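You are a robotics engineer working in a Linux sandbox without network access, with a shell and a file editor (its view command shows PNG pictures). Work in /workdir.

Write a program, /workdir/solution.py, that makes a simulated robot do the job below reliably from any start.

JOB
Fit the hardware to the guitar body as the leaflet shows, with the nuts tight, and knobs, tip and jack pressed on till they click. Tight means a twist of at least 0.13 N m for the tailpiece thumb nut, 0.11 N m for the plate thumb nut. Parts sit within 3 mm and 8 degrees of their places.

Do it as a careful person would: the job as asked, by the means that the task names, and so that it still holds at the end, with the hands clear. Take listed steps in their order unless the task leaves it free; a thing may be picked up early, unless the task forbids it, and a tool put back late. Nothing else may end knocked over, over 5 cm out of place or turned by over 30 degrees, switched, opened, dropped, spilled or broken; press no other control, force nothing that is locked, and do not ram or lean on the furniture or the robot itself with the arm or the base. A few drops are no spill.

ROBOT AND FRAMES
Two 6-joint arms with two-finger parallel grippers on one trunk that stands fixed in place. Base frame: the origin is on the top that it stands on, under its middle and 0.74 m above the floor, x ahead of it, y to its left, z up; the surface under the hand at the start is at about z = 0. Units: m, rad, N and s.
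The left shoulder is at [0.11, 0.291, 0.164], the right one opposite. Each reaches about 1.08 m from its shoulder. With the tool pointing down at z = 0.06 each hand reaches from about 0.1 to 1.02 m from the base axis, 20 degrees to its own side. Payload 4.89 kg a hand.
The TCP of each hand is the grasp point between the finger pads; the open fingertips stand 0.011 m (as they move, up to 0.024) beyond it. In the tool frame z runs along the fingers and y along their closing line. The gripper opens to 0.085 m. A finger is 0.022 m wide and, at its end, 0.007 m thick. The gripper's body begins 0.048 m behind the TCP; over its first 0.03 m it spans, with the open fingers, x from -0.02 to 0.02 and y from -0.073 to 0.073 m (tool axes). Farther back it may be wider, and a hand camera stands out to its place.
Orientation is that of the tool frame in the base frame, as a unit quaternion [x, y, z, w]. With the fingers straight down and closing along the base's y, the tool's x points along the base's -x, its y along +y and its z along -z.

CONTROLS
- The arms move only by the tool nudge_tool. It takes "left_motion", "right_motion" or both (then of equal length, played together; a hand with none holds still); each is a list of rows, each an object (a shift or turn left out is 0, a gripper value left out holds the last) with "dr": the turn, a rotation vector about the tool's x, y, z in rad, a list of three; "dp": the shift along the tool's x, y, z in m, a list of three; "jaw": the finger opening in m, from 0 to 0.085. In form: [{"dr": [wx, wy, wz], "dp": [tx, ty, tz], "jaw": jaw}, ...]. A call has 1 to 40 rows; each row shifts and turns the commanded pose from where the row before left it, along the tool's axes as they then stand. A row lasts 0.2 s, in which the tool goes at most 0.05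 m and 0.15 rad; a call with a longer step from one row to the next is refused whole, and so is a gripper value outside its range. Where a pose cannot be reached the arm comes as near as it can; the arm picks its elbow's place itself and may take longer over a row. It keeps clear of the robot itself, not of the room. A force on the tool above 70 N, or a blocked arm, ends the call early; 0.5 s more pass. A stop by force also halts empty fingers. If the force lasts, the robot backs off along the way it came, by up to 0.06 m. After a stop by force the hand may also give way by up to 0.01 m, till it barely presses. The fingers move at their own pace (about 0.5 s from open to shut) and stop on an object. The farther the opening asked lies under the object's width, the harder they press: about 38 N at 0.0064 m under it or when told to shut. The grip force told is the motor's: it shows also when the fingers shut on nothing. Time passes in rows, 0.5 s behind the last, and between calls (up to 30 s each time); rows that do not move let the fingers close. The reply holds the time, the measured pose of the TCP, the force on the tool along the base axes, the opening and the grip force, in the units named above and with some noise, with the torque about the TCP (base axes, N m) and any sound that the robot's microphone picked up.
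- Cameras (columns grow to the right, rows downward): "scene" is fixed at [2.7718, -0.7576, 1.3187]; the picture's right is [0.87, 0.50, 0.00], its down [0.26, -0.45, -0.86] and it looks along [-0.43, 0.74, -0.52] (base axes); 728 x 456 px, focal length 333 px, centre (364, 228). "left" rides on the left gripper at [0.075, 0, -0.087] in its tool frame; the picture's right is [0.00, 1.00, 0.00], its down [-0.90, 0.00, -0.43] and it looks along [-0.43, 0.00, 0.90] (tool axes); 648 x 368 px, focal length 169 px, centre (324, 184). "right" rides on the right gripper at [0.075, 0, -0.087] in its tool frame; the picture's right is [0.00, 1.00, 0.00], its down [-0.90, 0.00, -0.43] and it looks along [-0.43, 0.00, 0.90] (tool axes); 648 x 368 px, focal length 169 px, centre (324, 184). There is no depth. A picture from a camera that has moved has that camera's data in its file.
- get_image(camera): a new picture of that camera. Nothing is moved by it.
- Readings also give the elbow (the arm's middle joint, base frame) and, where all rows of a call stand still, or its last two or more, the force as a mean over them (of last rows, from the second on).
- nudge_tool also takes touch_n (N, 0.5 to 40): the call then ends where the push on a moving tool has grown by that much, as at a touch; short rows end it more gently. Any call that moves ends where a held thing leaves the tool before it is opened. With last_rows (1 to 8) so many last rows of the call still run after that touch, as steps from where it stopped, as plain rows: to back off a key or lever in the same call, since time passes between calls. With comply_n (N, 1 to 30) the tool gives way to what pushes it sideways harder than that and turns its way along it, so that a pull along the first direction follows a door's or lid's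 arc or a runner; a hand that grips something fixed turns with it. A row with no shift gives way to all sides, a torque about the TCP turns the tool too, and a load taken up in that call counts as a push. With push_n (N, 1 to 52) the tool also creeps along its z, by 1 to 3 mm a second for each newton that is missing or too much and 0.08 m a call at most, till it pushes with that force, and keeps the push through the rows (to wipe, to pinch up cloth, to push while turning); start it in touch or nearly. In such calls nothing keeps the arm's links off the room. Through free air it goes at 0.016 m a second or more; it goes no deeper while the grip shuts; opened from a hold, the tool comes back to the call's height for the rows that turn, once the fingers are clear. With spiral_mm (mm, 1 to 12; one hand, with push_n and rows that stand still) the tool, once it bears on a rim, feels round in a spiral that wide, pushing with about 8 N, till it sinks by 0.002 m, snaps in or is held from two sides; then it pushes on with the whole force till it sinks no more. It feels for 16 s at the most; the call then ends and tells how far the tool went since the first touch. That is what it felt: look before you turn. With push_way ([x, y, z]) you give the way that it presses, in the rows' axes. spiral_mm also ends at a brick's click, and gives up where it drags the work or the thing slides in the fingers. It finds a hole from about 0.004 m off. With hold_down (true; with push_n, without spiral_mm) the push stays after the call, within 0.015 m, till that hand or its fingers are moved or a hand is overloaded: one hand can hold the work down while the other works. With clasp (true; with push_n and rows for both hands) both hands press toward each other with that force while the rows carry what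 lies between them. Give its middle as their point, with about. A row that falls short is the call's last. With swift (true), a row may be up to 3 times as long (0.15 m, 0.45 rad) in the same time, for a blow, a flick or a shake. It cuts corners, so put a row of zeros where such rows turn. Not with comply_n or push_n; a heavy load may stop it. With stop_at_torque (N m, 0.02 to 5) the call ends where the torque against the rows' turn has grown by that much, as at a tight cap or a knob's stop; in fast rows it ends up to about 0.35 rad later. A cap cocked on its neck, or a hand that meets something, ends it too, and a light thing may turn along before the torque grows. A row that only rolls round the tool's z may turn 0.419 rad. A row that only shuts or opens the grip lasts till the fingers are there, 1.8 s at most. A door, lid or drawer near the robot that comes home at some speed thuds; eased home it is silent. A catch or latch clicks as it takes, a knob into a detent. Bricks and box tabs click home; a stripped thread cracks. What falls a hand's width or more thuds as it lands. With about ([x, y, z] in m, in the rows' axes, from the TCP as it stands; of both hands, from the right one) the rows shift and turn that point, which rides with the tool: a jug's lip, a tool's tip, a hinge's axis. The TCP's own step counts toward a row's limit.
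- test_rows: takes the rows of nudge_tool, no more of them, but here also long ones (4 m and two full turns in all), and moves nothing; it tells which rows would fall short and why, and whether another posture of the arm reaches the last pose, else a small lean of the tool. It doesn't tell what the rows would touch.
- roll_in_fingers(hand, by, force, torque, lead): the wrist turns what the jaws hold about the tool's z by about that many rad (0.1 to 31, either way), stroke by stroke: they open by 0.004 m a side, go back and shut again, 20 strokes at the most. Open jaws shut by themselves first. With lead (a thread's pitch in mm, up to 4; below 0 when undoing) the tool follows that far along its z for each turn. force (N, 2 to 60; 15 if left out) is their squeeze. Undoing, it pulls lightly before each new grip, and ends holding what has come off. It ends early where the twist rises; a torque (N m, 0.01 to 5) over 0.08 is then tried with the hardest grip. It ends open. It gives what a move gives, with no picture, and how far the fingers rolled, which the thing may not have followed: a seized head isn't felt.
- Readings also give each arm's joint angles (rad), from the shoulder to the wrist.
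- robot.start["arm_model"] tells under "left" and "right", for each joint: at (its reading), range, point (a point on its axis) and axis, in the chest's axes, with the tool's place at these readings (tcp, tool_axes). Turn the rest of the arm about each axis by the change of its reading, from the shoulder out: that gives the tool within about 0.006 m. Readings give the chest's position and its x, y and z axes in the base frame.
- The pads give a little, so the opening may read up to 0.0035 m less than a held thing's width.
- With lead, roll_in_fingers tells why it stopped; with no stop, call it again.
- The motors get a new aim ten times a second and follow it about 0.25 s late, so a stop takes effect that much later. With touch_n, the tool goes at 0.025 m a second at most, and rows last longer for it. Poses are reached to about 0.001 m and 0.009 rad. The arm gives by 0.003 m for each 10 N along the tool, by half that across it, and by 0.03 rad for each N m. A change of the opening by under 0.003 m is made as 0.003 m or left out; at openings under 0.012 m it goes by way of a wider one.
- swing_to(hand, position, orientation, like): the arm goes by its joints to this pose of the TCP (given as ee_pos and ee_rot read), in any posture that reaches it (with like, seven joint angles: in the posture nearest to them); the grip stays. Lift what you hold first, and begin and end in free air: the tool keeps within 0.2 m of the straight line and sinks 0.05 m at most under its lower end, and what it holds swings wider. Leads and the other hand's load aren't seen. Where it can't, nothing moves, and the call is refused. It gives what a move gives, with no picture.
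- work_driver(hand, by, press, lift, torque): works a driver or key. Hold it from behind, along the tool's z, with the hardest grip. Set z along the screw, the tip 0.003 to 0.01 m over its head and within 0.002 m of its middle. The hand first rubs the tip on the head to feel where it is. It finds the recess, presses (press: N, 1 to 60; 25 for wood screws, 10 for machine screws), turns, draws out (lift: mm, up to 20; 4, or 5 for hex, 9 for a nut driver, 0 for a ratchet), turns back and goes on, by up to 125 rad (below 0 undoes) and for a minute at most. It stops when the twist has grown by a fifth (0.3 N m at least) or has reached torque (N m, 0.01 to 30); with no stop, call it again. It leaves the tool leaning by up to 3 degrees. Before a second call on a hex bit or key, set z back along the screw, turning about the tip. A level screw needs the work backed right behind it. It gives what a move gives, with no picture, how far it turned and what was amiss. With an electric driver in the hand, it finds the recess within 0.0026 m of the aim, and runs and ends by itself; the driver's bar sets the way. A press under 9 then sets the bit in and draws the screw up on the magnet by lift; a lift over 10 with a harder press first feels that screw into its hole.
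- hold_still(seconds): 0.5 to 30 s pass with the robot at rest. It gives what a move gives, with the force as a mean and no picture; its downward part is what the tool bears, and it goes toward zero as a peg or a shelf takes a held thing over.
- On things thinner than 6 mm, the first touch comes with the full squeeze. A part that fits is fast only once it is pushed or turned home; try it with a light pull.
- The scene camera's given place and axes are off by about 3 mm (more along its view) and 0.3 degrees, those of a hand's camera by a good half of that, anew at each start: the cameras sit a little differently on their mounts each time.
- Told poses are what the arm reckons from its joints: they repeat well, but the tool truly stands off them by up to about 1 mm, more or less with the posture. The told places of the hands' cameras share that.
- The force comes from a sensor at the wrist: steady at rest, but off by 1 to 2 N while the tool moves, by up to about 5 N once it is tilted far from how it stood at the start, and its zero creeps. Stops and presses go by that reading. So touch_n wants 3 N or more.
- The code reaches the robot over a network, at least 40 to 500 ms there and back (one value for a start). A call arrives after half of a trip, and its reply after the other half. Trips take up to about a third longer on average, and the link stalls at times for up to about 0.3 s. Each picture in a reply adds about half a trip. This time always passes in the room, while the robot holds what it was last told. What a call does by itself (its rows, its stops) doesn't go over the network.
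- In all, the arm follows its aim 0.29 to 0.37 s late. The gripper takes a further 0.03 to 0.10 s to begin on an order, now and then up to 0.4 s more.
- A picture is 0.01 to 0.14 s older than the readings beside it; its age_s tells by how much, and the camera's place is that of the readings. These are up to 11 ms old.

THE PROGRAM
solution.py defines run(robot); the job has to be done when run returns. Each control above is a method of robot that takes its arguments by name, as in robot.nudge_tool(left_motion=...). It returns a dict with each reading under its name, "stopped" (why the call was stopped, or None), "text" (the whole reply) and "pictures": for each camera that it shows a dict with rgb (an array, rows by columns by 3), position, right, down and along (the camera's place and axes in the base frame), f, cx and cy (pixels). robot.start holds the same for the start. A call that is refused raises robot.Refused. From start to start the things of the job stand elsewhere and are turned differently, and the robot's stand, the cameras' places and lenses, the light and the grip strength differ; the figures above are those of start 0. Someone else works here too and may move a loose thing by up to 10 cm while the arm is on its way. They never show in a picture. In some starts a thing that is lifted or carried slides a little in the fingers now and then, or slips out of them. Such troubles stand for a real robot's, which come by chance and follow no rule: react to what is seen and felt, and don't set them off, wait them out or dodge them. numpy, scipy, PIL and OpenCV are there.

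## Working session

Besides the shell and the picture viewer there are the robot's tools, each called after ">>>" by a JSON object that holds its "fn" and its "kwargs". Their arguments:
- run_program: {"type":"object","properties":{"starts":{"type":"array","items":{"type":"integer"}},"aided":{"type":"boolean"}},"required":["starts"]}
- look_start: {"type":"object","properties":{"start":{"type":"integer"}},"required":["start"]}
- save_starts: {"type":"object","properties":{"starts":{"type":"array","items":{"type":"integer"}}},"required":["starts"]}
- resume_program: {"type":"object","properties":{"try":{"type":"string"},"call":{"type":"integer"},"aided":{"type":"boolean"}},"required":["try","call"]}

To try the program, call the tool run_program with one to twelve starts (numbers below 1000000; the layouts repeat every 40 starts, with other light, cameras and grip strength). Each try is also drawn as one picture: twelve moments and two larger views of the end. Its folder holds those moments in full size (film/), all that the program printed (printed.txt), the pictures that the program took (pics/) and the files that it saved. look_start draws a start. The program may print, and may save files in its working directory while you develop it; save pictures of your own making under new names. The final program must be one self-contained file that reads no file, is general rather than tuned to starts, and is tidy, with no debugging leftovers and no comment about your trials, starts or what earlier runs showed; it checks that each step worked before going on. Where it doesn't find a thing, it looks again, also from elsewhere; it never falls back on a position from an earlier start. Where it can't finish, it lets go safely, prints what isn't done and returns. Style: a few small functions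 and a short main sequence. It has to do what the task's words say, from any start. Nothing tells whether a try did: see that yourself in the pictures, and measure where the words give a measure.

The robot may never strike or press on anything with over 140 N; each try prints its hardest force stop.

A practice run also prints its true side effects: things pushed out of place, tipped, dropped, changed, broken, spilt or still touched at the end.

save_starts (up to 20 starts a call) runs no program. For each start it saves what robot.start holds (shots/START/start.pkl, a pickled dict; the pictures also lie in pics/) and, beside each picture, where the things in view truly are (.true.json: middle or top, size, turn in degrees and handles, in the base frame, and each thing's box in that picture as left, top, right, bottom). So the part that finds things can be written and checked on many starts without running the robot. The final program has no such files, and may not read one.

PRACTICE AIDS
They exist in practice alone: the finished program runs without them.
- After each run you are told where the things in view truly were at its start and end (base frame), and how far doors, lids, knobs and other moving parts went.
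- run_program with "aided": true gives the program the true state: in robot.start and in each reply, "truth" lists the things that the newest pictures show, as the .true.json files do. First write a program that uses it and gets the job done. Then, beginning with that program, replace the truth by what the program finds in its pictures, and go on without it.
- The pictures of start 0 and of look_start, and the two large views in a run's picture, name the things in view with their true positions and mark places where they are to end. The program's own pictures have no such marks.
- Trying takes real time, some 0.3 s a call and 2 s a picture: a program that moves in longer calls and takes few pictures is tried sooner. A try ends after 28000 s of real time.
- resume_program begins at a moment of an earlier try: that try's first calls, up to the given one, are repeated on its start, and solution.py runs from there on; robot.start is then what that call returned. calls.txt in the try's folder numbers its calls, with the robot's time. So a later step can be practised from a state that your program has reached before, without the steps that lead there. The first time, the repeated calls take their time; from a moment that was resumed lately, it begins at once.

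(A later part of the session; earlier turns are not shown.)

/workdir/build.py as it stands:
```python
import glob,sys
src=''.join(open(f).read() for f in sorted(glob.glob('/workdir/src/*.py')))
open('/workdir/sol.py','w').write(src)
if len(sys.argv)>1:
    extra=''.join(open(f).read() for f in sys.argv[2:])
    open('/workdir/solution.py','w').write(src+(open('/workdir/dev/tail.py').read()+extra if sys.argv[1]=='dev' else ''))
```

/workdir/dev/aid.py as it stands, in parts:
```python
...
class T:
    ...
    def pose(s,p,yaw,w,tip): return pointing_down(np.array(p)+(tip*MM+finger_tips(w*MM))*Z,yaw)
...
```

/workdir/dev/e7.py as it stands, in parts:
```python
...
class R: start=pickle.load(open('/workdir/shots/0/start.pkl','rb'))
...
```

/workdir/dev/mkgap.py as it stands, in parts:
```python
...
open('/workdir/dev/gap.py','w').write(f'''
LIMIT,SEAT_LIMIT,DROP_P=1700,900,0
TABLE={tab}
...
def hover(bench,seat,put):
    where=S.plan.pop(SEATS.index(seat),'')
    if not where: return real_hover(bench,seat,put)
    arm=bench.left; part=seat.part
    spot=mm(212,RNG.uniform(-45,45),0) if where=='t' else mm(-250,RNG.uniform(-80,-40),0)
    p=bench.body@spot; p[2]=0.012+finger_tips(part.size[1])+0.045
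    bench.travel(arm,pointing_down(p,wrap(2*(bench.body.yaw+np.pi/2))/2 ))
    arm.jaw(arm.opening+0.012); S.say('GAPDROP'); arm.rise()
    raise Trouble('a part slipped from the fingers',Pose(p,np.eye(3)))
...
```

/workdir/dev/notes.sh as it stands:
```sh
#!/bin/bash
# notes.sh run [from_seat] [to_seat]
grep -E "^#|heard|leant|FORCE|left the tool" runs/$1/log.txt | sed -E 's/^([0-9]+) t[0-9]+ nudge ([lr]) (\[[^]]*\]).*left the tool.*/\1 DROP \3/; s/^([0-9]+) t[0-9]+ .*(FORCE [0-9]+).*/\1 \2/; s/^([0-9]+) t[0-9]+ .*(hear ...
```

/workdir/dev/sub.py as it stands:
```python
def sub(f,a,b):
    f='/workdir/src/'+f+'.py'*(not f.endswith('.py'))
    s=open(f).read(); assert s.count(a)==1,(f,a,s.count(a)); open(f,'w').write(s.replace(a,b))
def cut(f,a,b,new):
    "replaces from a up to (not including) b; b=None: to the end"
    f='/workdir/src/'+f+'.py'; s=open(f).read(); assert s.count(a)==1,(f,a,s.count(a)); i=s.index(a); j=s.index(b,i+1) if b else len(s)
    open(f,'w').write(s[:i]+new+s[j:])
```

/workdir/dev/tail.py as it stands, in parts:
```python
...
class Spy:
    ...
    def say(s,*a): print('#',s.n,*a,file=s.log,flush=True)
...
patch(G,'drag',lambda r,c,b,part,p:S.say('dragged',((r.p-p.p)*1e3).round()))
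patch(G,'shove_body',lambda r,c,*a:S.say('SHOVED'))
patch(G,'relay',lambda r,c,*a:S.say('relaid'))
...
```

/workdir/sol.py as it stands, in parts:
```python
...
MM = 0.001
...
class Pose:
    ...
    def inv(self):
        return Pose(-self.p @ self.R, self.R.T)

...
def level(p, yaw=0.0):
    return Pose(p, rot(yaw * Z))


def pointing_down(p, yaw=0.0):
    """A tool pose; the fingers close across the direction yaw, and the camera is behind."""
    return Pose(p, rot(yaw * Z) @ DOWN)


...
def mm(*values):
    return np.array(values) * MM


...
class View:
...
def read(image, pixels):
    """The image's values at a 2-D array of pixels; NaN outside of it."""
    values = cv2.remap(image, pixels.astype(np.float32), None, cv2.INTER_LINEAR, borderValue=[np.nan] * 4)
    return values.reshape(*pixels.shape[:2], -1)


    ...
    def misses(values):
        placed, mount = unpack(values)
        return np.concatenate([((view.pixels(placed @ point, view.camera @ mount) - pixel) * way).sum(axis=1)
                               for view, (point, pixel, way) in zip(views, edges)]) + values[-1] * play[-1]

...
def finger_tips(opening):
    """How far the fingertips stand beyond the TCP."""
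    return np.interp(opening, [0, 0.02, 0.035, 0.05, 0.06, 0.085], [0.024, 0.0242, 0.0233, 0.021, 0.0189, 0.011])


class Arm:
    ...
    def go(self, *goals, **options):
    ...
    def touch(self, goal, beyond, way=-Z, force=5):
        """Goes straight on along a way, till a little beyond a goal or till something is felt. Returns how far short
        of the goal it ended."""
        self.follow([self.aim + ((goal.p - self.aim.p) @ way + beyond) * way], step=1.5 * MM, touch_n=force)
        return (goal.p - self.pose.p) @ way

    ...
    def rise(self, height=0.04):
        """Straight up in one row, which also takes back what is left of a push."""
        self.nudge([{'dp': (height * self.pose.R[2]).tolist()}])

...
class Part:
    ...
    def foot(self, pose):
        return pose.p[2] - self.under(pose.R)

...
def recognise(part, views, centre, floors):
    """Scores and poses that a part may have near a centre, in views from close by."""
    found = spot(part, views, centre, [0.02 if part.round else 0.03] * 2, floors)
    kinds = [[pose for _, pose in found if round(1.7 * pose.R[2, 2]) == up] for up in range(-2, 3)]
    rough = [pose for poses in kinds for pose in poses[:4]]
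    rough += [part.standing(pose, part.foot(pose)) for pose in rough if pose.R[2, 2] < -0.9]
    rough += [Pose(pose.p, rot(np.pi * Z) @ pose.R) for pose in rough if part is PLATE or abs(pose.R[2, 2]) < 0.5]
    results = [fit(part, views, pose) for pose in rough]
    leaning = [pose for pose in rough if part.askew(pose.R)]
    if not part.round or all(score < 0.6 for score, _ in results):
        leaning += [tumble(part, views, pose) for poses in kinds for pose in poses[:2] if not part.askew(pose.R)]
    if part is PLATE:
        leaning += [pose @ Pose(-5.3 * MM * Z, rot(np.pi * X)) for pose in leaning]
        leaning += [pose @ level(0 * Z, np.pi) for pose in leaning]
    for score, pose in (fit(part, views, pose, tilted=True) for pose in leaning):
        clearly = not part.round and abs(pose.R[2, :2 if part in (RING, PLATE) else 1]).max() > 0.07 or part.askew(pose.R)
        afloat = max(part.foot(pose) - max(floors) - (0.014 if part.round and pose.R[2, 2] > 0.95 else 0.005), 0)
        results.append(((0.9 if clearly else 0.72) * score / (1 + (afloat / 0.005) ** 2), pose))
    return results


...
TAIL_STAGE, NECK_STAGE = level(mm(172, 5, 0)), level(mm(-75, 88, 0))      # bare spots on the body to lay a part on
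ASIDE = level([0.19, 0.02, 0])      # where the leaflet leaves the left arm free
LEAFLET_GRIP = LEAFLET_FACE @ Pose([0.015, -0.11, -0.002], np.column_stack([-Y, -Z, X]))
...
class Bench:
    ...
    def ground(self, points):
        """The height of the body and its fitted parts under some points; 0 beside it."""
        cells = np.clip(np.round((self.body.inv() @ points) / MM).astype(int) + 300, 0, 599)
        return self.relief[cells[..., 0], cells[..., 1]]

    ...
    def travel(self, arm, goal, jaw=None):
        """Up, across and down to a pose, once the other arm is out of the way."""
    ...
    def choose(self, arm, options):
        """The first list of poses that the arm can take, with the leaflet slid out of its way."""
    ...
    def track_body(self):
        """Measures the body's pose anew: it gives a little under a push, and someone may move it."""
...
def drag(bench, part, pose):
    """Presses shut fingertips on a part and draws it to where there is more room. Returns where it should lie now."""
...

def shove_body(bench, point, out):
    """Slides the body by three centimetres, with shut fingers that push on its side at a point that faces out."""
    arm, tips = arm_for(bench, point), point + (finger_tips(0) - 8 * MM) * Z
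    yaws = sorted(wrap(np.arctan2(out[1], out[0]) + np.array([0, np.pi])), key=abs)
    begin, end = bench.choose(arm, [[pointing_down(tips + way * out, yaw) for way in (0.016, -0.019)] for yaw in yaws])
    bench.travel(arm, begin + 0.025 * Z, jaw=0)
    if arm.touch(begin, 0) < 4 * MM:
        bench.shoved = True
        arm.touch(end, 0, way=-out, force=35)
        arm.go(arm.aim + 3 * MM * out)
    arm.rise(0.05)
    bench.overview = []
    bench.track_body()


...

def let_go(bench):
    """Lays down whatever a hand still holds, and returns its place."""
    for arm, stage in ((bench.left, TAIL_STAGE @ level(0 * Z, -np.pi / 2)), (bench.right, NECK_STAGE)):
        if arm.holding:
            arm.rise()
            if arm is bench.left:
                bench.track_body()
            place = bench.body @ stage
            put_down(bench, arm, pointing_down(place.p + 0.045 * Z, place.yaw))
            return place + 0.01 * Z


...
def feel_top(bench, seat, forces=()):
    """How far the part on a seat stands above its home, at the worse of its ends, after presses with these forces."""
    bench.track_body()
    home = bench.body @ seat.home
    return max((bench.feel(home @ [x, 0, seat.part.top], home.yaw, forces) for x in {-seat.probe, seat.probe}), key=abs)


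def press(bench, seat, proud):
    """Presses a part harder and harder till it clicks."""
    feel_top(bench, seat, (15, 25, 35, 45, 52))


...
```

```bash
cd /workdir; bash dev/notes.sh 032_start59 14 14 | cut -c1-2500; bash dev/notes.sh 031_start36 15 17 | cut -c1-3000; echo; for r in 033_start44 033_start53 033_start42 033_start31 033_start46; do bash dev/notes.sh $r 14 14 | tr '|' '\n' | tail -12 | tr '\n' '|'; echo; done
```

```text
===== 14 switch tip t2395|918 sight 14 +|922 see 50 0.61 /0.57 [288 31 -29] tilt 90 e[1 -1 -0] tt90|926 see 51 0.96 /0.73 [289 31 -29] tilt 90 |928 touch -0.5|930 pick l 11.6 at [2 -0 4]|932 touch 1.9|934 relaid|938 see 52 0.73 /0.24 [173 5 8] tilt 0 e[1 -0 -0] tt0|940 measure 0.92|942 touch -0.2|944 pick l 12.0 at [0 0 -4]|946 check 0.65 [-0 -1.4]|952 touch 4.4|953 spiral 10 [-1.4 0.2 -5.2] found|955 landed|959 touch 5.7|964 touch 5.6|965 push 15 [0.8 -0.3 -1.4] |966 push 25 [0.2 -0.1 -0.5] |967 push 35 [0.2 0.1 -0.4] |968 push 45 [-0.2 0.1 -0.1] |969 push 52 [0 0 -0.1] |974 touch 3.3|975 not home|979 see 53 0.35 /0.31 [28 97 21] tilt 0 [0.7 0.9 0.5] |985 arrivals [31 99] |989 see 54 0.57 /0.30 [28 97 21] tilt 0 |991 measure 0.92|993 touch -1.1|998 TROUBLE a part did not come up with the fingers |1004 touch 3.3|1009 touch 3.3|1010 push 15 [0.3 -0.1 -0.5] |1011 push 25 [0.4 -0.1 -0.1] |1012 push 35 [0.2 0 -0.3] |1013 push 45 [0 -0.1 -0.2] |1014 push 52 [-0.4 0 -0.3] |1019 touch 2.2|1020 not home|1024 see 55 0.28 /0.47 [29 97 14] tilt 77 [0.7 0.8 0.5] |1028 see 56 0.43 /0.26 [28 97 19] tilt 5 |1030 measure 0.88|1032 touch 0.3|1037 TROUBLE a part did not come up with the fingers |1043 touch 2.1|1048 touch 1.8|1049 push 15 [0.5 -0.1 -0.5] |1050 push 25 [0.1 -0.2 -0.3] |1051 heard: snap'|1051 push 35 [-0.1 0 -2] |1056 touch -0.1|1057 HOME
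===== 15 guitar knob t2411|830 sight 16 +-+--|834 see 49 0.51 /0.27 [384 -130 -26] tilt 0 e[0 1 -0] tt0|836 measure 0.95|838 touch -0.7|840 pick l 19.6 at [0 0 -3]|842 check 0.63 [0 -2.1]|844 touch 10.8|845 heard: snap'|845 spiral 10 [-0.5 -2.1 -12] found|847 landed|851 touch -0.1|852 HOME
===== 16 guitar knob t2461|852 sight 17 -+--|856 see 50 0.43 /0.23 [403 24 -26] tilt 0 e[-0 1 -0] tt0|858 measure 0.95|860 touch -0.6|862 pick l 20.0 at [0 0 -3]|864 check 0.65 [0.3 -2.3]|865 DROP [585.6 350.1 128.8]|865 TROUBLE a part slipped from the fingers [586 350 129]|871 see 51 0.00 /0.00 [56 -5 85] tilt 0 0 e[29 -8 77] tt0|881 sight 18 ++|885 see 52 0.35 /0.28 [65 24 8] tilt 0 [0.7 0.9 0.5] e[1 2 0] tt0|889 see 53 0.03 /0.34 [64 102 31] tilt 0 [0.3 0.3 0.5] e[-4 11 17] tt0|891 touch -0.4|893 pick l 20.0 at [0 8 -3]|895 touch -0.5|897 relaid|901 see 54 0.62 /0.26 [172 6 8] tilt 0 e[0 1 0] tt0|903 measure 0.93|905 touch -1.0|907 pick l 20.0 at [0 0 -3]|908 DROP [484.6 384.2 120.5]|908 TROUBLE a part slipped from the fingers [485 384 120]|914 touch 0.4|919 touch 0.4|920 push 15 [0.3 -0.3 -0.2] |921 push 25 [0.1 0 -0.1] |922 push 35 [0 0 -0.1] |923 push 45 [0.1 0 -0.1] |924 push 52 [0.3 0.1 0.1] |929 touch 0.3|930 not home|934 see 55 0.57 /0.41 [100 91 14] tilt 92 e[0 1 0] tt95|938 see 56 0.63 /0.46 [100 91 13] tilt 90 e[-0 1 -1] tt95|940 touch -1.7|942 pick l 19.6 at [8 0 -8] h0.27|944 touch -1.4|946 relaid|950 see 57 0.48 /0.35 [169 6 10] tilt 90 e[0 1 0] tt90|954 see 58 0.52 /0.42 [170 6 10] tilt 90 e[0 2 0] tt90|956 touch 1.0|958 pick l 19.2 at [6 0 4]|960 touch 1.7|962 relaid|966 see 59 0.59 /0.27 [172 5 8] tilt 0 e[1 1 0] tt0|968 measure 0.95|970 touch -0.5|972 pick l 20.0 at [0 0 -3]|974 check 0.67 [-0.2 -1.5]|976 check 0.78 [-0.5 0.1]|980 touch 10.5|981 spiral 10 [-0.9 -2.3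 -10.8] found|983 landed|987 touch 1.2|992 touch 1.2|993 push 15 [0.2 -0.1 -0.3] |994 heard: snap'|994 push 25 [0.2 0 -1.1] |999 touch 0.0|1000 HOME
===== 17 guitar knob t2767|1000 sight 19 +--|1004 see 60 0.54 /0.26 [385 77 -26] tilt 0 e[0 1 -0] tt0|1006 measure 0.93|1008 touch -0.3|1010 pick l 19.6 at [0 0 -3]|1012 check 0.67 [0.4 -1.5]|1014 check 0.85 [-0.2 -0.3]|1020 touch 10.8|1021 spiral 10 [-1.5 -2 -11.7] found|1023 landed|1027 touch 1.3|1032 touch 1.2|1033 push 15 [0.3 0.2 -0.4] |1034 push 25 [0.4 -0.1 -0.3] |1035 heard: snap'|1035 push 35 [-0.4 -0.1 -0.9] |1040 touch 0.0|1041 HOME|1045 touch -0.1|1046 HOME|1050 touch -0.2|1051 HOME|1055 touch -0.2|1058 touch -0.2|1059 HOME|1063 touch -0.2|1066 touch -0.1|1067 HOME|1071 touch -0.2|1072 HOME|1082 leaflet [180 14] -> [198 292]|

893 touch 0.5|895 landed|899 touch 8.0|904 touch 7.7|905 push 12 [0.3 0 -3] |910 touch 4.8|911 push 15 [0.3 0.2 -1] |912 push 25 [0.4 -0.3 -1] |913 heard: snap'|913 push 35 [-0.1 0.3 -4] |918 touch -0.3|919 HOME|
812 touch 3.6|813 touch 3.4|814 spiral 10 [0.1 0 -5.1] found|816 landed|820 touch 4.9|825 touch 5.0|826 push 15 [0.4 0 -0.4] |827 push 25 [-0.4 0.3 -1.5] |828 heard: snap'|828 push 35 [0.1 -0.4 -3.9] |833 touch -0.4|834 HOME|
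826 pick l 11.6 at [0 0 -4]|828 check 0.65 [-0.3 -0.4]|834 touch 3.4|835 touch 3.2|836 spiral 10 [-0.3 -0.5 -6.2] found|838 landed|842 touch 3.4|847 touch 3.4|848 heard: snap'|848 push 15 [0.4 -0.3 -4.4] |853 touch -0.4|854 HOME|
954 pick l 12.1 at [0 0 -4]|956 check 0.59 [-0.2 -0.1]|966 touch 4.9|967 spiral 10 [-1.5 2.3 -6.7] found|969 landed|973 touch 5.0|978 touch 4.8|979 push 15 [0.7 -0.3 -1.5] |980 heard: snap'|980 push 25 [-0.3 -0.3 -3.9] |985 touch -0.2|986 HOME|
742 pick l 11.6 at [0 0 -4] h0.60|744 check 0.7 [0.1 -0]|751 touch 3.6|752 touch -0.5|754 landed|758 touch 5.8|763 touch 5.3|764 push 15 [0.4 -0.3 -2.2] |765 heard: snap'|765 push 25 [-0.3 0.4 -4.2] |770 touch -0.2|771 HOME|
```

```bash
cd /workdir; awk '$1>=437 && $1<=441 || ($1=="#" && $2>=437 && $2<=441)' runs/034_start1/log.txt | cut -c1-200; grep -E -A1 "'touch_n': 35" runs/034_start{0,5,12,19}/log.txt | cut -c1-220; cd dev; python3 v.py 034_start1:56 034_start1:40 034_start23:5; cat v.py; cat ev.py
```

```text
437 picture left
# 437 see 59 0.01 /0.06 [101.  44.   9.] tilt 75 [0.2 0.4 2.8] e[ -15. -134.   44.] tt75
438 t783 nudge l [570.5 416.7  53.4] 10.2 f [-1.1 -0.5  0. ] w30.3 g0   
439 t786 nudge l [570.4 416.6  41. ] 10.3 f [-0.9 -0.1  0.9] w30.3 g0 {'touch_n': 5} TOUCH r13 
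# 439 touch 16.3
440 t787 nudge l [571.  417.1  81.5] 10.2 f [-1.  -0.3 -0.5] w30.3 g0   
# 440 TROUBLE the fingers did not close on a part 
441 t790 nudge l [658.1 223.3 134.2] 1.4 f [-1.3  0.   0.7] w85.1 g0   
runs/034_start0/log.txt:174 t333 nudge l [576.8 479.1  61. ] -89.7 [0.8 0.2] f [-1.7  8.6  0.5] w0.0 g28 {'touch_n': 35}  
runs/034_start0/log.txt-# 174 touch 2.3
--
runs/034_start5/log.txt:93 t187 nudge l [534.5 530.3  58.9] -88.9 f [-1.3  8.3  2.7] w0.0 g27 {'touch_n': 35}  
runs/034_start5/log.txt-# 93 touch 2.4
--
runs/034_start12/log.txt:183 t362 nudge l [634.5 431.6  60. ] -87.0 f [0.4 8.2 2.7] w0.0 g29 {'touch_n': 35}  
runs/034_start12/log.txt-# 183 touch 1.6
--
runs/034_start19/log.txt:83 t177 nudge l [655.8 426.8  59.5] 88.5 f [0.  7.6 0.3] w0.0 g32 {'touch_n': 35}  
runs/034_start19/log.txt-# 83 touch 1.5
# v.py run:event[:k] ...  -> pics/m.png, two views per event
from ev import *
T=[]
for a in sys.argv[1:]:
    run,i,*k=a.split(':'); e=events(run)[int(i)]; part=BY[e['part']]; p=e['pose'] and Pose(*e['pose']); t=true(e)
    for j,v in enumerate(views(run,e)[:2]):
        T.append(tile(v,t['centre'] if t and np.linalg.norm(t['centre']-e['centre'])<0.06 else e['centre'],float(k[0]) if k else 4 if part.round else 1.6,f"{a} {e['score']:.2f} tt{t and t['tilt']}",part=part,p=p if j else None))
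sheet(T)
import sys; sys.path.insert(0,'/workdir')
import pickle,json,warnings,glob,os; warnings.simplefilter('ignore')
import sol; from sol import *
np.set_printoptions(suppress=True,precision=4,linewidth=220)
BY={v.name:v for v in vars(sol).values() if isinstance(v,Part)}
import functools
@functools.cache
def picmap(run):
    calls=[int(l.split()[0]) for l in open(f'/workdir/runs/{run}/log.txt') if ' picture ' in l and not l.startswith('#') and len(l.split())==3]
    files=sorted((f[:-5] for f in glob.glob(f'/workdir/runs/{run}/pics/*.json') if not os.path.basename(f).startswith('000') and 'true' not in f),key=lambda f:int(os.path.basename(f).split('_')[0]))
    return dict(zip(calls,files))
def picfile(run,call): return picmap(run)[call]
def view(run,n,side='left',mp=np.zeros(3),mR=np.eye(3),bal=np.ones(3),zero=0):
    b=picfile(run,n-1); d=json.load(open(b+'.json')); d['rgb']=cv2.imread(b+'.png')[...,::-1]
    return View(d,Pose(mp,mR),bal,zero)
def events(run): return pickle.load(open(f'/workdir/runs/{run}/events.pkl','rb'))
def views(run,e): return [view(run,*i) for i in e['views']]
def tile(v,centre,k,txt='',size=(320,200),part=None,p=None,gain=1):
    c=v.pixels(np.array(centre)); w,h=size
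    im=cv2.warpAffine(np.clip(v.rgb*gain,0,255).astype(np.uint8),np.float32([[k,0,-k*c[0]+w/2],[0,k,-k*c[1]+h/2]]),size,flags=cv2.INTER_CUBIC)
    if p is not None:
        for q in (v.pixels(part.edges(p.R,p.inv()@v.camera.p).moved(p).points)-c)*k+[w/2,h/2]: cv2.circle(im,tuple(np.round(q).astype(int)),0,(0,255,255),1)
    cv2.putText(im,txt,(2,12),0,0.4,(255,255,0),1); return im
def sheet(tiles,n=4):
    tiles=tiles+[np.zeros_like(tiles[0])]*(-len(tiles)%n)
    cv2.imwrite('/workdir/pics/m.png',np.vstack([np.hstack(tiles[i:i+n]) for i in range(0,len(tiles),n)])[...,::-1])
def true(e):
    ts=[t for t in e['truth'] if t['name']==e['part']]
    return min(ts,key=lambda t:np.linalg.norm((e['centre']-t['centre'])[:2])) if ts else None
```

View /workdir/pics/m.png

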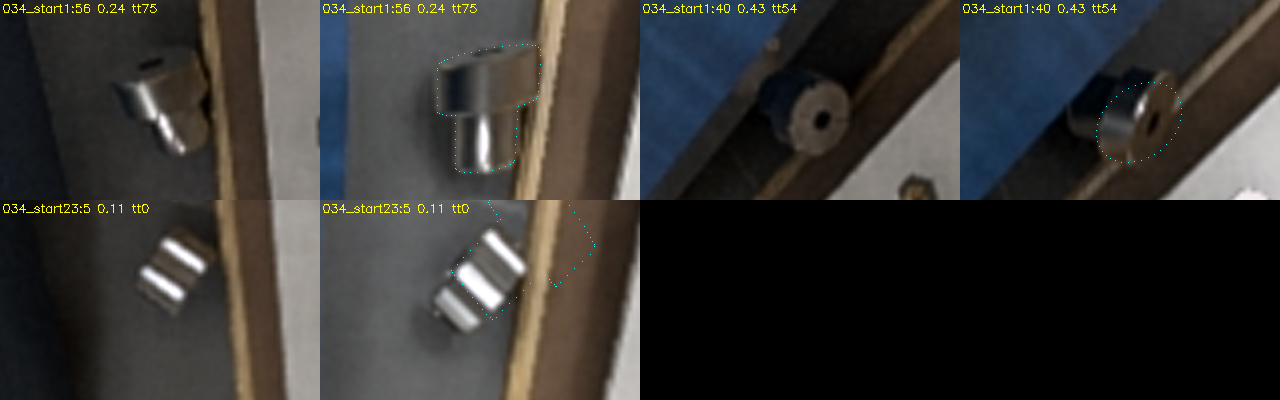

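```bash
cd /workdir/dev; cp /tmp/e7.pkl /tmp/e7_old.pkl 2>/dev/null; (OMP_NUM_THREADS=1 timeout 560 python3 e7.py 033_start4 034 > /tmp/e7_a.txt 2>&1; cp /tmp/e7.pkl /tmp/e7_a.pkl); cat /tmp/e7_a.txt | cut -c1-170 | head -70
```

```text
252
barrel jack          true 11 [0.24 0.3  0.63] false 35 [0.11 0.28 0.46] worst ratio 0.78
black pickup         true 12 [0.53 0.68 0.83] false 2 [0.1  0.11 0.11] worst ratio 0.66
bridge collar        true 10 [0.1  0.2  0.58] false 2 [0.11 0.16 0.17] worst ratio 0.97
control plate        true 28 [0.21 0.41 0.9 ] false 4 [0.11 0.17 0.18] worst ratio 0.84
cream pickup         true 15 [0.33 0.47 0.67] false 3 [0.36 0.37 0.37] worst ratio 0.87
guitar bridge        true 14 [0.34 0.38 0.59] false 9 [0.1  0.13 0.19] worst ratio 0.6
guitar knob          true 15 [0.37 0.43 0.63] false 2 [0.85 0.93 0.95] worst ratio 0.93
pickup ring          true 12 [0.63 0.74 0.97] worst ratio 0.18
plate thumb nut      true 4 [0.54 0.56 0.63] worst ratio 0.63
switch tip           true 8 [0.49 0.55 0.63] false 6 [0.43 0.54 0.56] worst ratio 0.98
tailpiece            true 14 [0.56 0.91 1.02] worst ratio 0.25
tailpiece thumb nut  true 14 [0.28 0.54 1.1 ] worst ratio 0.99
m pickup false 0.36 0.04 033_start42:0 180 17 [0.67 0.98 0.5 ] 0.36
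e collar off 0.5 0.25 033_start42:10 11 0 [0.77 0.87 5.46] 0.51
e collar off 0.7 0.31 033_start42:11 7 0 [0.87 0.96 5.36] 0.68
humb nut off 0.63 0.32 033_start42:32 18 0 [0.83 0.97 3.97] 0.65
e collar off 0.7 0.32 033_start43:13 10 0 [0.9  0.9  5.11] 0.67
e collar off 0.62 0.33 033_start43:14 12 0 [0.85 0.89 5.03] 0.57
ailpiece off 0.22 0.14 033_start43:16 26 0 [0.79 0.98 2.78] 0.2
e collar off 0.77 0.34 033_start44:8 10 0 [0.93 0.91 5.21] 0.8
e collar off 0.67 0.36 033_start44:9 11 0 [0.87 0.92 5.74] 0.67
rel jack true 0.24 0.09 033_start44:20 90 90 [0.47 0.87 3.74] 0.24
ol plate true 0.21 0.17 033_start44:26 1 20 [0.58 0.75 1.88] 0.26
humb nut off 0.6 0.32 033_start44:38 12 0 [0.83 0.94 3.78] 0.59
humb nut off 0.63 0.23 033_start44:39 16 0 [0.86 0.91 4.08] 0.65
e collar off 0.64 0.25 033_start46:9 11 0 [0.86 0.89 5.5 ] 0.64
humb nut off 0.53 0.23 033_start46:22 18 0 [0.81 0.85 4.  ] 0.4
humb nut off 0.47 0.27 033_start46:23 19 0 [0.77 0.84 4.13] 0.47
tar knob false 0.95 0.34 033_start46:32 180 0 [0.9  0.89 4.32] 1.12
tar knob false 0.74 0.5 033_start46:35 90 0 [0.9  0.67 6.18] 0.74
e collar off 0.64 0.34 033_start48:14 10 0 [0.87 0.88 5.11] 0.82
e collar true 0.22 0.11 033_start48:16 90 90 [0.49 0.66 6.5 ] 0.39
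e collar true 0.24 0.22 033_start48:17 90 90 [0.52 0.64 5.83] 0.41
ol plate off 0.27 0.26 033_start48:60 85 61 [0.68 0.77 0.5 ] 0.21
e collar off 0.22 0.17 034_start0:1 38 0 [0.87 0.41 0.96] 0.22
e collar true 0.1 0.09 034_start0:7 85 90 [0.57 0.43 0.5 ] 0.27
rel jack false 0.39 0.15 034_start1:0 15 180 [0.66 0.93 6.38] 0.38
rel jack false 0.34 0.13 034_start1:1 22 None [0.6  0.97 5.92] 0.34
rel jack off 0.11 0.11 034_start1:24 85 147 [0.48 0.66 0.47] 0.28
rel jack off 0.26 0.14 034_start1:36 43 55 [0.74 0.68 0.95] 0.43
rel jack off 0.25 0.12 034_start1:37 0 54 [0.56 0.65 2.6 ] 0.36
rel jack false 0.33 0.14 034_start1:74 24 None [0.6  0.95 5.82] 0.29
itch tip false 0.53 0.41 034_start10:1 87 None [0.88 0.91 0.5 ] 0.53
m pickup false 0.37 0.01 034_start14:16 179 43 [0.79 0.99 0.5 ] 0.36
humb nut off 0.61 0.22 034_start15:1 9 0 [0.88 0.84 4.23] 0.57
r bridge off 0.3 0.17 034_start17:2 0 10 [0.54 0.9  1.66] 0.3
ol plate off 0.14 0.1 034_start19:2 103 61 [0.48 0.73 0.72] 0.15
rel jack false 0.46 0.13 034_start23:0 21 None [0.7  0.94 6.28] 0.47
itch tip false 0.39 0.26 034_start24:17 90 None [0.78 0.57 1.63] 0.56
itch tip false 0.47 0.45 034_start24:20 88 None [0.93 0.72 0.5 ] 0.47
itch tip false 0.56 0.46 034_start24:23 83 None [0.92 0.87 0.5 ] 0.56
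itch tip off 0.47 0.33 034_start24:26 18 3 [0.91 0.94 0.5 ] 0.47
ol plate off 0.29 0.25 034_start5:1 123 61 [0.64 0.84 0.79] 0.35
```

```bash
cd /workdir/dev; python3 - <<'E'
from sub import *
sub('d_parts',"""        afloat = max(part.foot(pose) - max(floors) - (0.014 if part.round and pose.R[2, 2] > 0.95 else 0.005), 0)
        results.append(((0.9 if clearly else 0.72) * score / (1 + (afloat / 0.005) ** 2), pose))
""","""        afloat = part.foot(pose) - max(floors) - (0.014 if part.round and pose.R[2, 2] > 0.95 else 0.005)
        astray = max(afloat, min(floors) - part.foot(pose) - 0.002, 0)
        results.append(((0.9 if clearly else 0.72) * score / (1 + (astray / 0.005) ** 2), pose))
""")
cut('g_hold','def shove_body','def let_go','''def shove_body(bench, point):
    """Slides the body three centimetres away from a point, with shut fingers that push on its tail or in its neck pocket.
    Returns whether they got there."""
    wall = bench.body @ (TAIL_WALL if (bench.body.inv() @ point)[0] > 0 else POCKET_WALL)
    arm, out, tips = bench.left, wall.R[:, 0], wall.p + finger_tips(0) * Z
    begin, end = bench.choose(arm, [[pointing_down(tips + way * out, wall.yaw + turn) for way in (0.016, -0.019)] for turn in (np.pi, 0)])
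    bench.travel(arm, begin + 0.025 * Z, jaw=0)
    bench.shoved = arm.touch(begin, 0) < 4 * MM
    if bench.shoved:
        arm.touch(end, 0, way=-out, force=35)
        arm.go(arm.aim + 3 * MM * out)
        bench.overview = []
    arm.rise(0.05)
    bench.track_body()
    return bench.shoved


def make_room(bench, part, pose):
    """Draws a part that is hemmed in aside, or slides the body away from it, which is done once at most.
    Returns where the part should lie now."""
    place = bench.body.inv() @ pose.p
    gap = np.linalg.norm((bench.outline.points - place)[:, :2], axis=1).min() - part.size[1] / 2
    beside = bench.ground(pose.p) == 0 and gap < 0.02 and abs(place[1]) < 0.14
    bench.misses.append(pose)
    return pose if beside and not bench.shoved and shove_body(bench, pose.p) else drag(bench, part, pose)


''')
sub('e_bench',"ASIDE = level","TAIL_WALL, POCKET_WALL = level(mm(202.5, 0, -8)), level(mm(-124.3, 0, -8), np.pi)      # where it can be pushed; x points out\nASIDE = level")
sub('h_fit','''    """Presses a part harder and harder till it clicks."""
    feel_top(bench, seat, (15, 25, 35, 45, 52))
''','''    """Presses a part harder and harder till it clicks, and afresh if it jams."""
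    for _ in range(3):
        feel_top(bench, seat, (15, 25, 35, 45, 52))
        if bench.left.fastened:
            return
''')
E
cd ..; python3 build.py; cd dev; OMP_NUM_THREADS=1 timeout 560 python3 e7.py 033_start4 034 > /tmp/e7_b.txt 2>&1; diff /tmp/e7_a.txt /tmp/e7_b.txt | cut -c1-150 | grep '^[<>]' | sort -k2,9 -s | head -70
```

```text
> ailpiece off 0.13 0.11 033_start43:16 85 0 [0.49 0.96 0.5 ] 0.2
< ailpiece off 0.22 0.14 033_start43:16 26 0 [0.79 0.98 2.78] 0.2
< barrel jack          true 11 [0.24 0.3  0.63] false 35 [0.11 0.28 0.46] worst ratio 0.78
> barrel jack          true 11 [0.24 0.3  0.63] false 35 [0.11 0.26 0.4 ] worst ratio 0.78
< black pickup         true 12 [0.53 0.68 0.83] false 2 [0.1  0.11 0.11] worst ratio 0.66
> black pickup         true 12 [0.53 0.68 0.83] false 2 [0.09 0.11 0.11] worst ratio 0.66
< control plate        true 28 [0.21 0.41 0.9 ] false 4 [0.11 0.17 0.18] worst ratio 0.84
> control plate        true 28 [0.21 0.41 0.9 ] false 4 [0.07 0.14 0.17] worst ratio 0.84
< cream pickup         true 15 [0.33 0.47 0.67] false 3 [0.36 0.37 0.37] worst ratio 0.87
> cream pickup         true 15 [0.33 0.47 0.67] false 3 [0.36 0.37 0.38] worst ratio 0.85
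< e collar off 0.22 0.17 034_start0:1 38 0 [0.87 0.41 0.96] 0.22
> e collar off 0.22 0.17 034_start0:1 39 0 [0.87 0.41 0.96] 0.22
> e collar off 0.6 0.34 033_start48:14 11 0 [0.84 0.88 5.05] 0.82
> e collar off 0.62 0.25 033_start46:9 11 0 [0.84 0.89 5.51] 0.64
< e collar off 0.64 0.25 033_start46:9 11 0 [0.86 0.89 5.5 ] 0.64
< e collar off 0.64 0.34 033_start48:14 10 0 [0.87 0.88 5.11] 0.82
> humb nut off 0.45 0.27 033_start46:23 18 0 [0.76 0.84 4.14] 0.47
< humb nut off 0.47 0.27 033_start46:23 19 0 [0.77 0.84 4.13] 0.47
> humb nut off 0.49 0.23 033_start46:22 16 0 [0.78 0.85 3.96] 0.4
< humb nut off 0.53 0.23 033_start46:22 18 0 [0.81 0.85 4.  ] 0.4
< humb nut off 0.6 0.32 033_start44:38 12 0 [0.83 0.94 3.78] 0.59
> humb nut off 0.61 0.21 034_start15:1 9 0 [0.88 0.84 4.23] 0.57
< humb nut off 0.61 0.22 034_start15:1 9 0 [0.88 0.84 4.23] 0.57
< humb nut off 0.63 0.23 033_start44:39 16 0 [0.86 0.91 4.08] 0.65
> humb nut off 0.64 0.23 033_start44:39 17 0 [0.87 0.91 4.08] 0.65
< m pickup false 0.37 0.01 034_start14:16 179 43 [0.79 0.99 0.5 ] 0.36
> m pickup false 0.38 0.01 034_start14:16 179 43 [0.8  0.99 0.5 ] 0.36
> ol plate off 0.11 0.09 034_start5:4 103 61 [0.46 0.78 0.9 ] 0.19
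< ol plate off 0.14 0.1 034_start19:2 103 61 [0.48 0.73 0.72] 0.15
> ol plate off 0.14 0.11 033_start48:60 86 61 [0.59 0.81 0.5 ] 0.21
< ol plate off 0.27 0.26 033_start48:60 85 61 [0.68 0.77 0.5 ] 0.21
> ol plate off 0.29 0.24 034_start5:1 123 61 [0.64 0.84 0.79] 0.35
< ol plate off 0.29 0.25 034_start5:1 123 61 [0.64 0.84 0.79] 0.35
> ol plate true 0.21 0.09 033_start44:26 3 20 [0.59 0.75 1.86] 0.26
< ol plate true 0.21 0.17 033_start44:26 1 20 [0.58 0.75 1.88] 0.26
< pickup ring          true 12 [0.63 0.74 0.97] worst ratio 0.18
> pickup ring          true 12 [0.63 0.74 0.97] worst ratio 0.07
< plate thumb nut      true 4 [0.54 0.56 0.63] worst ratio 0.63
> plate thumb nut      true 5 [0.54 0.56 0.62] worst ratio 0.63
> rel jack false 0.3 0.14 034_start1:74 23 None [0.59 0.95 5.85] 0.29
> rel jack false 0.3 0.15 034_start1:0 16 180 [0.64 0.93 6.46] 0.38
< rel jack false 0.33 0.14 034_start1:74 24 None [0.6  0.95 5.82] 0.29
< rel jack false 0.34 0.13 034_start1:1 22 None [0.6  0.97 5.92] 0.34
> rel jack false 0.34 0.13 034_start1:1 22 None [0.62 0.97 5.91] 0.34
< rel jack false 0.39 0.15 034_start1:0 15 180 [0.66 0.93 6.38] 0.38
> rel jack false 0.4 0.13 034_start23:0 21 None [0.7  0.94 6.28] 0.47
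< rel jack false 0.46 0.13 034_start23:0 21 None [0.7  0.94 6.28] 0.47
> rel jack off 0.25 0.14 034_start1:36 43 55 [0.75 0.68 0.93] 0.43
< rel jack off 0.26 0.14 034_start1:36 43 55 [0.74 0.68 0.95] 0.43
< tailpiece            true 14 [0.56 0.91 1.02] worst ratio 0.25
> tailpiece            true 14 [0.56 0.91 1.02] worst ratio 0.23
```

```bash
cd /workdir; diff -r src_034 src | head -120; ls runs | tail -3
```

```text
diff -r src_034/d_parts.py src/d_parts.py
224,225c224,226
<         afloat = max(part.foot(pose) - max(floors) - (0.014 if part.round and pose.R[2, 2] > 0.95 else 0.005), 0)
<         results.append(((0.9 if clearly else 0.72) * score / (1 + (afloat / 0.005) ** 2), pose))
---
>         afloat = part.foot(pose) - max(floors) - (0.014 if part.round and pose.R[2, 2] > 0.95 else 0.005)
>         astray = max(afloat, min(floors) - part.foot(pose) - 0.002, 0)
>         results.append(((0.9 if clearly else 0.72) * score / (1 + (astray / 0.005) ** 2), pose))
diff -r src_034/e_bench.py src/e_bench.py
7a8
> TAIL_WALL, POCKET_WALL = level(mm(202.5, 0, -8)), level(mm(-124.3, 0, -8), np.pi)      # where it can be pushed; x points out
diff -r src_034/g_hold.py src/g_hold.py
186,190c186,191
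< def shove_body(bench, point, out):
<     """Slides the body by three centimetres, with shut fingers that push on its side at a point that faces out."""
<     arm, tips = arm_for(bench, point), point + (finger_tips(0) - 8 * MM) * Z
<     yaws = sorted(wrap(np.arctan2(out[1], out[0]) + np.array([0, np.pi])), key=abs)
<     begin, end = bench.choose(arm, [[pointing_down(tips + way * out, yaw) for way in (0.016, -0.019)] for yaw in yaws])
---
> def shove_body(bench, point):
>     """Slides the body three centimetres away from a point, with shut fingers that push on its tail or in its neck pocket.
>     Returns whether they got there."""
>     wall = bench.body @ (TAIL_WALL if (bench.body.inv() @ point)[0] > 0 else POCKET_WALL)
>     arm, out, tips = bench.left, wall.R[:, 0], wall.p + finger_tips(0) * Z
>     begin, end = bench.choose(arm, [[pointing_down(tips + way * out, wall.yaw + turn) for way in (0.016, -0.019)] for turn in (np.pi, 0)])
192,193c193,194
<     if arm.touch(begin, 0) < 4 * MM:
<         bench.shoved = True
---
>     bench.shoved = arm.touch(begin, 0) < 4 * MM
>     if bench.shoved:
195a197
>         bench.overview = []
197d198
<     bench.overview = []
198a200
>     return bench.shoved
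204,205c206,208
<     rim = bench.outline.moved(bench.body)
<     gaps = np.linalg.norm((rim.points - pose.p)[:, :2], axis=1)
---
>     place = bench.body.inv() @ pose.p
>     gap = np.linalg.norm((bench.outline.points - place)[:, :2], axis=1).min() - part.size[1] / 2
>     beside = bench.ground(pose.p) == 0 and gap < 0.02 and abs(place[1]) < 0.14
207,210c210
<     if bench.shoved or bench.ground(pose.p) > 0 or gaps.min() > 0.02 + part.size[1] / 2:
<         return drag(bench, part, pose)
<     shove_body(bench, rim.points[gaps.argmin()], np.cross(rim.ways[gaps.argmin()], Z))
<     return pose
---
>     return pose if beside and not bench.shoved and shove_body(bench, pose.p) else drag(bench, part, pose)
diff -r src_034/h_fit.py src/h_fit.py
58,59c58,62
<     """Presses a part harder and harder till it clicks."""
<     feel_top(bench, seat, (15, 25, 35, 45, 52))
---
>     """Presses a part harder and harder till it clicks, and afresh if it jams."""
>     for _ in range(3):
>         feel_top(bench, seat, (15, 25, 35, 45, 52))
>         if bench.left.fastened:
>             return
034_start23
034_start24
034_start5
```

```bash
cd /workdir; python3 - <<'E'
s=open('dev/mkgap.py').read()
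a=s.index('plans='); b=s.index('\n',a)
s=s[:a]+"plans={14:[(0,'n'),(1,'n')],0:[(0,'n'),(1,'n')],22:[(0,'n'),(1,'n')],17:[(0,''),(1,''),(4,''),(5,''),(7,'n')],10:[(0,''),(1,''),(6,'n')],1:[(6,''),(8,''),(9,''),(10,'t')],23:[(6,''),(8,''),(9,''),(10,'t')],24:[(11,''),(12,''),(13,''),(14,'t')],19:[(0,''),(1,''),(2,'n')],5:[(11,'t')]}"+s[b:]
s=s.replace("mm(-250,RNG.uniform(-80,-40),0)","mm(RNG.uniform(-265,-240),RNG.uniform(-90,-30),0)").replace('1700,900','2000,900')
open('dev/mkgap.py','w').write(s)
t=open('dev/tail.py').read()
t=t.replace("S.say('SHOVED')","S.say('SHOVED',r)")
open('dev/tail.py','w').write(t)
E
python3 dev/mkgap.py; python3 build.py dev dev/gap.py; python3 -c "import solution"; rm -rf src_035; cp -r src src_035
```

```text
(no output)
```

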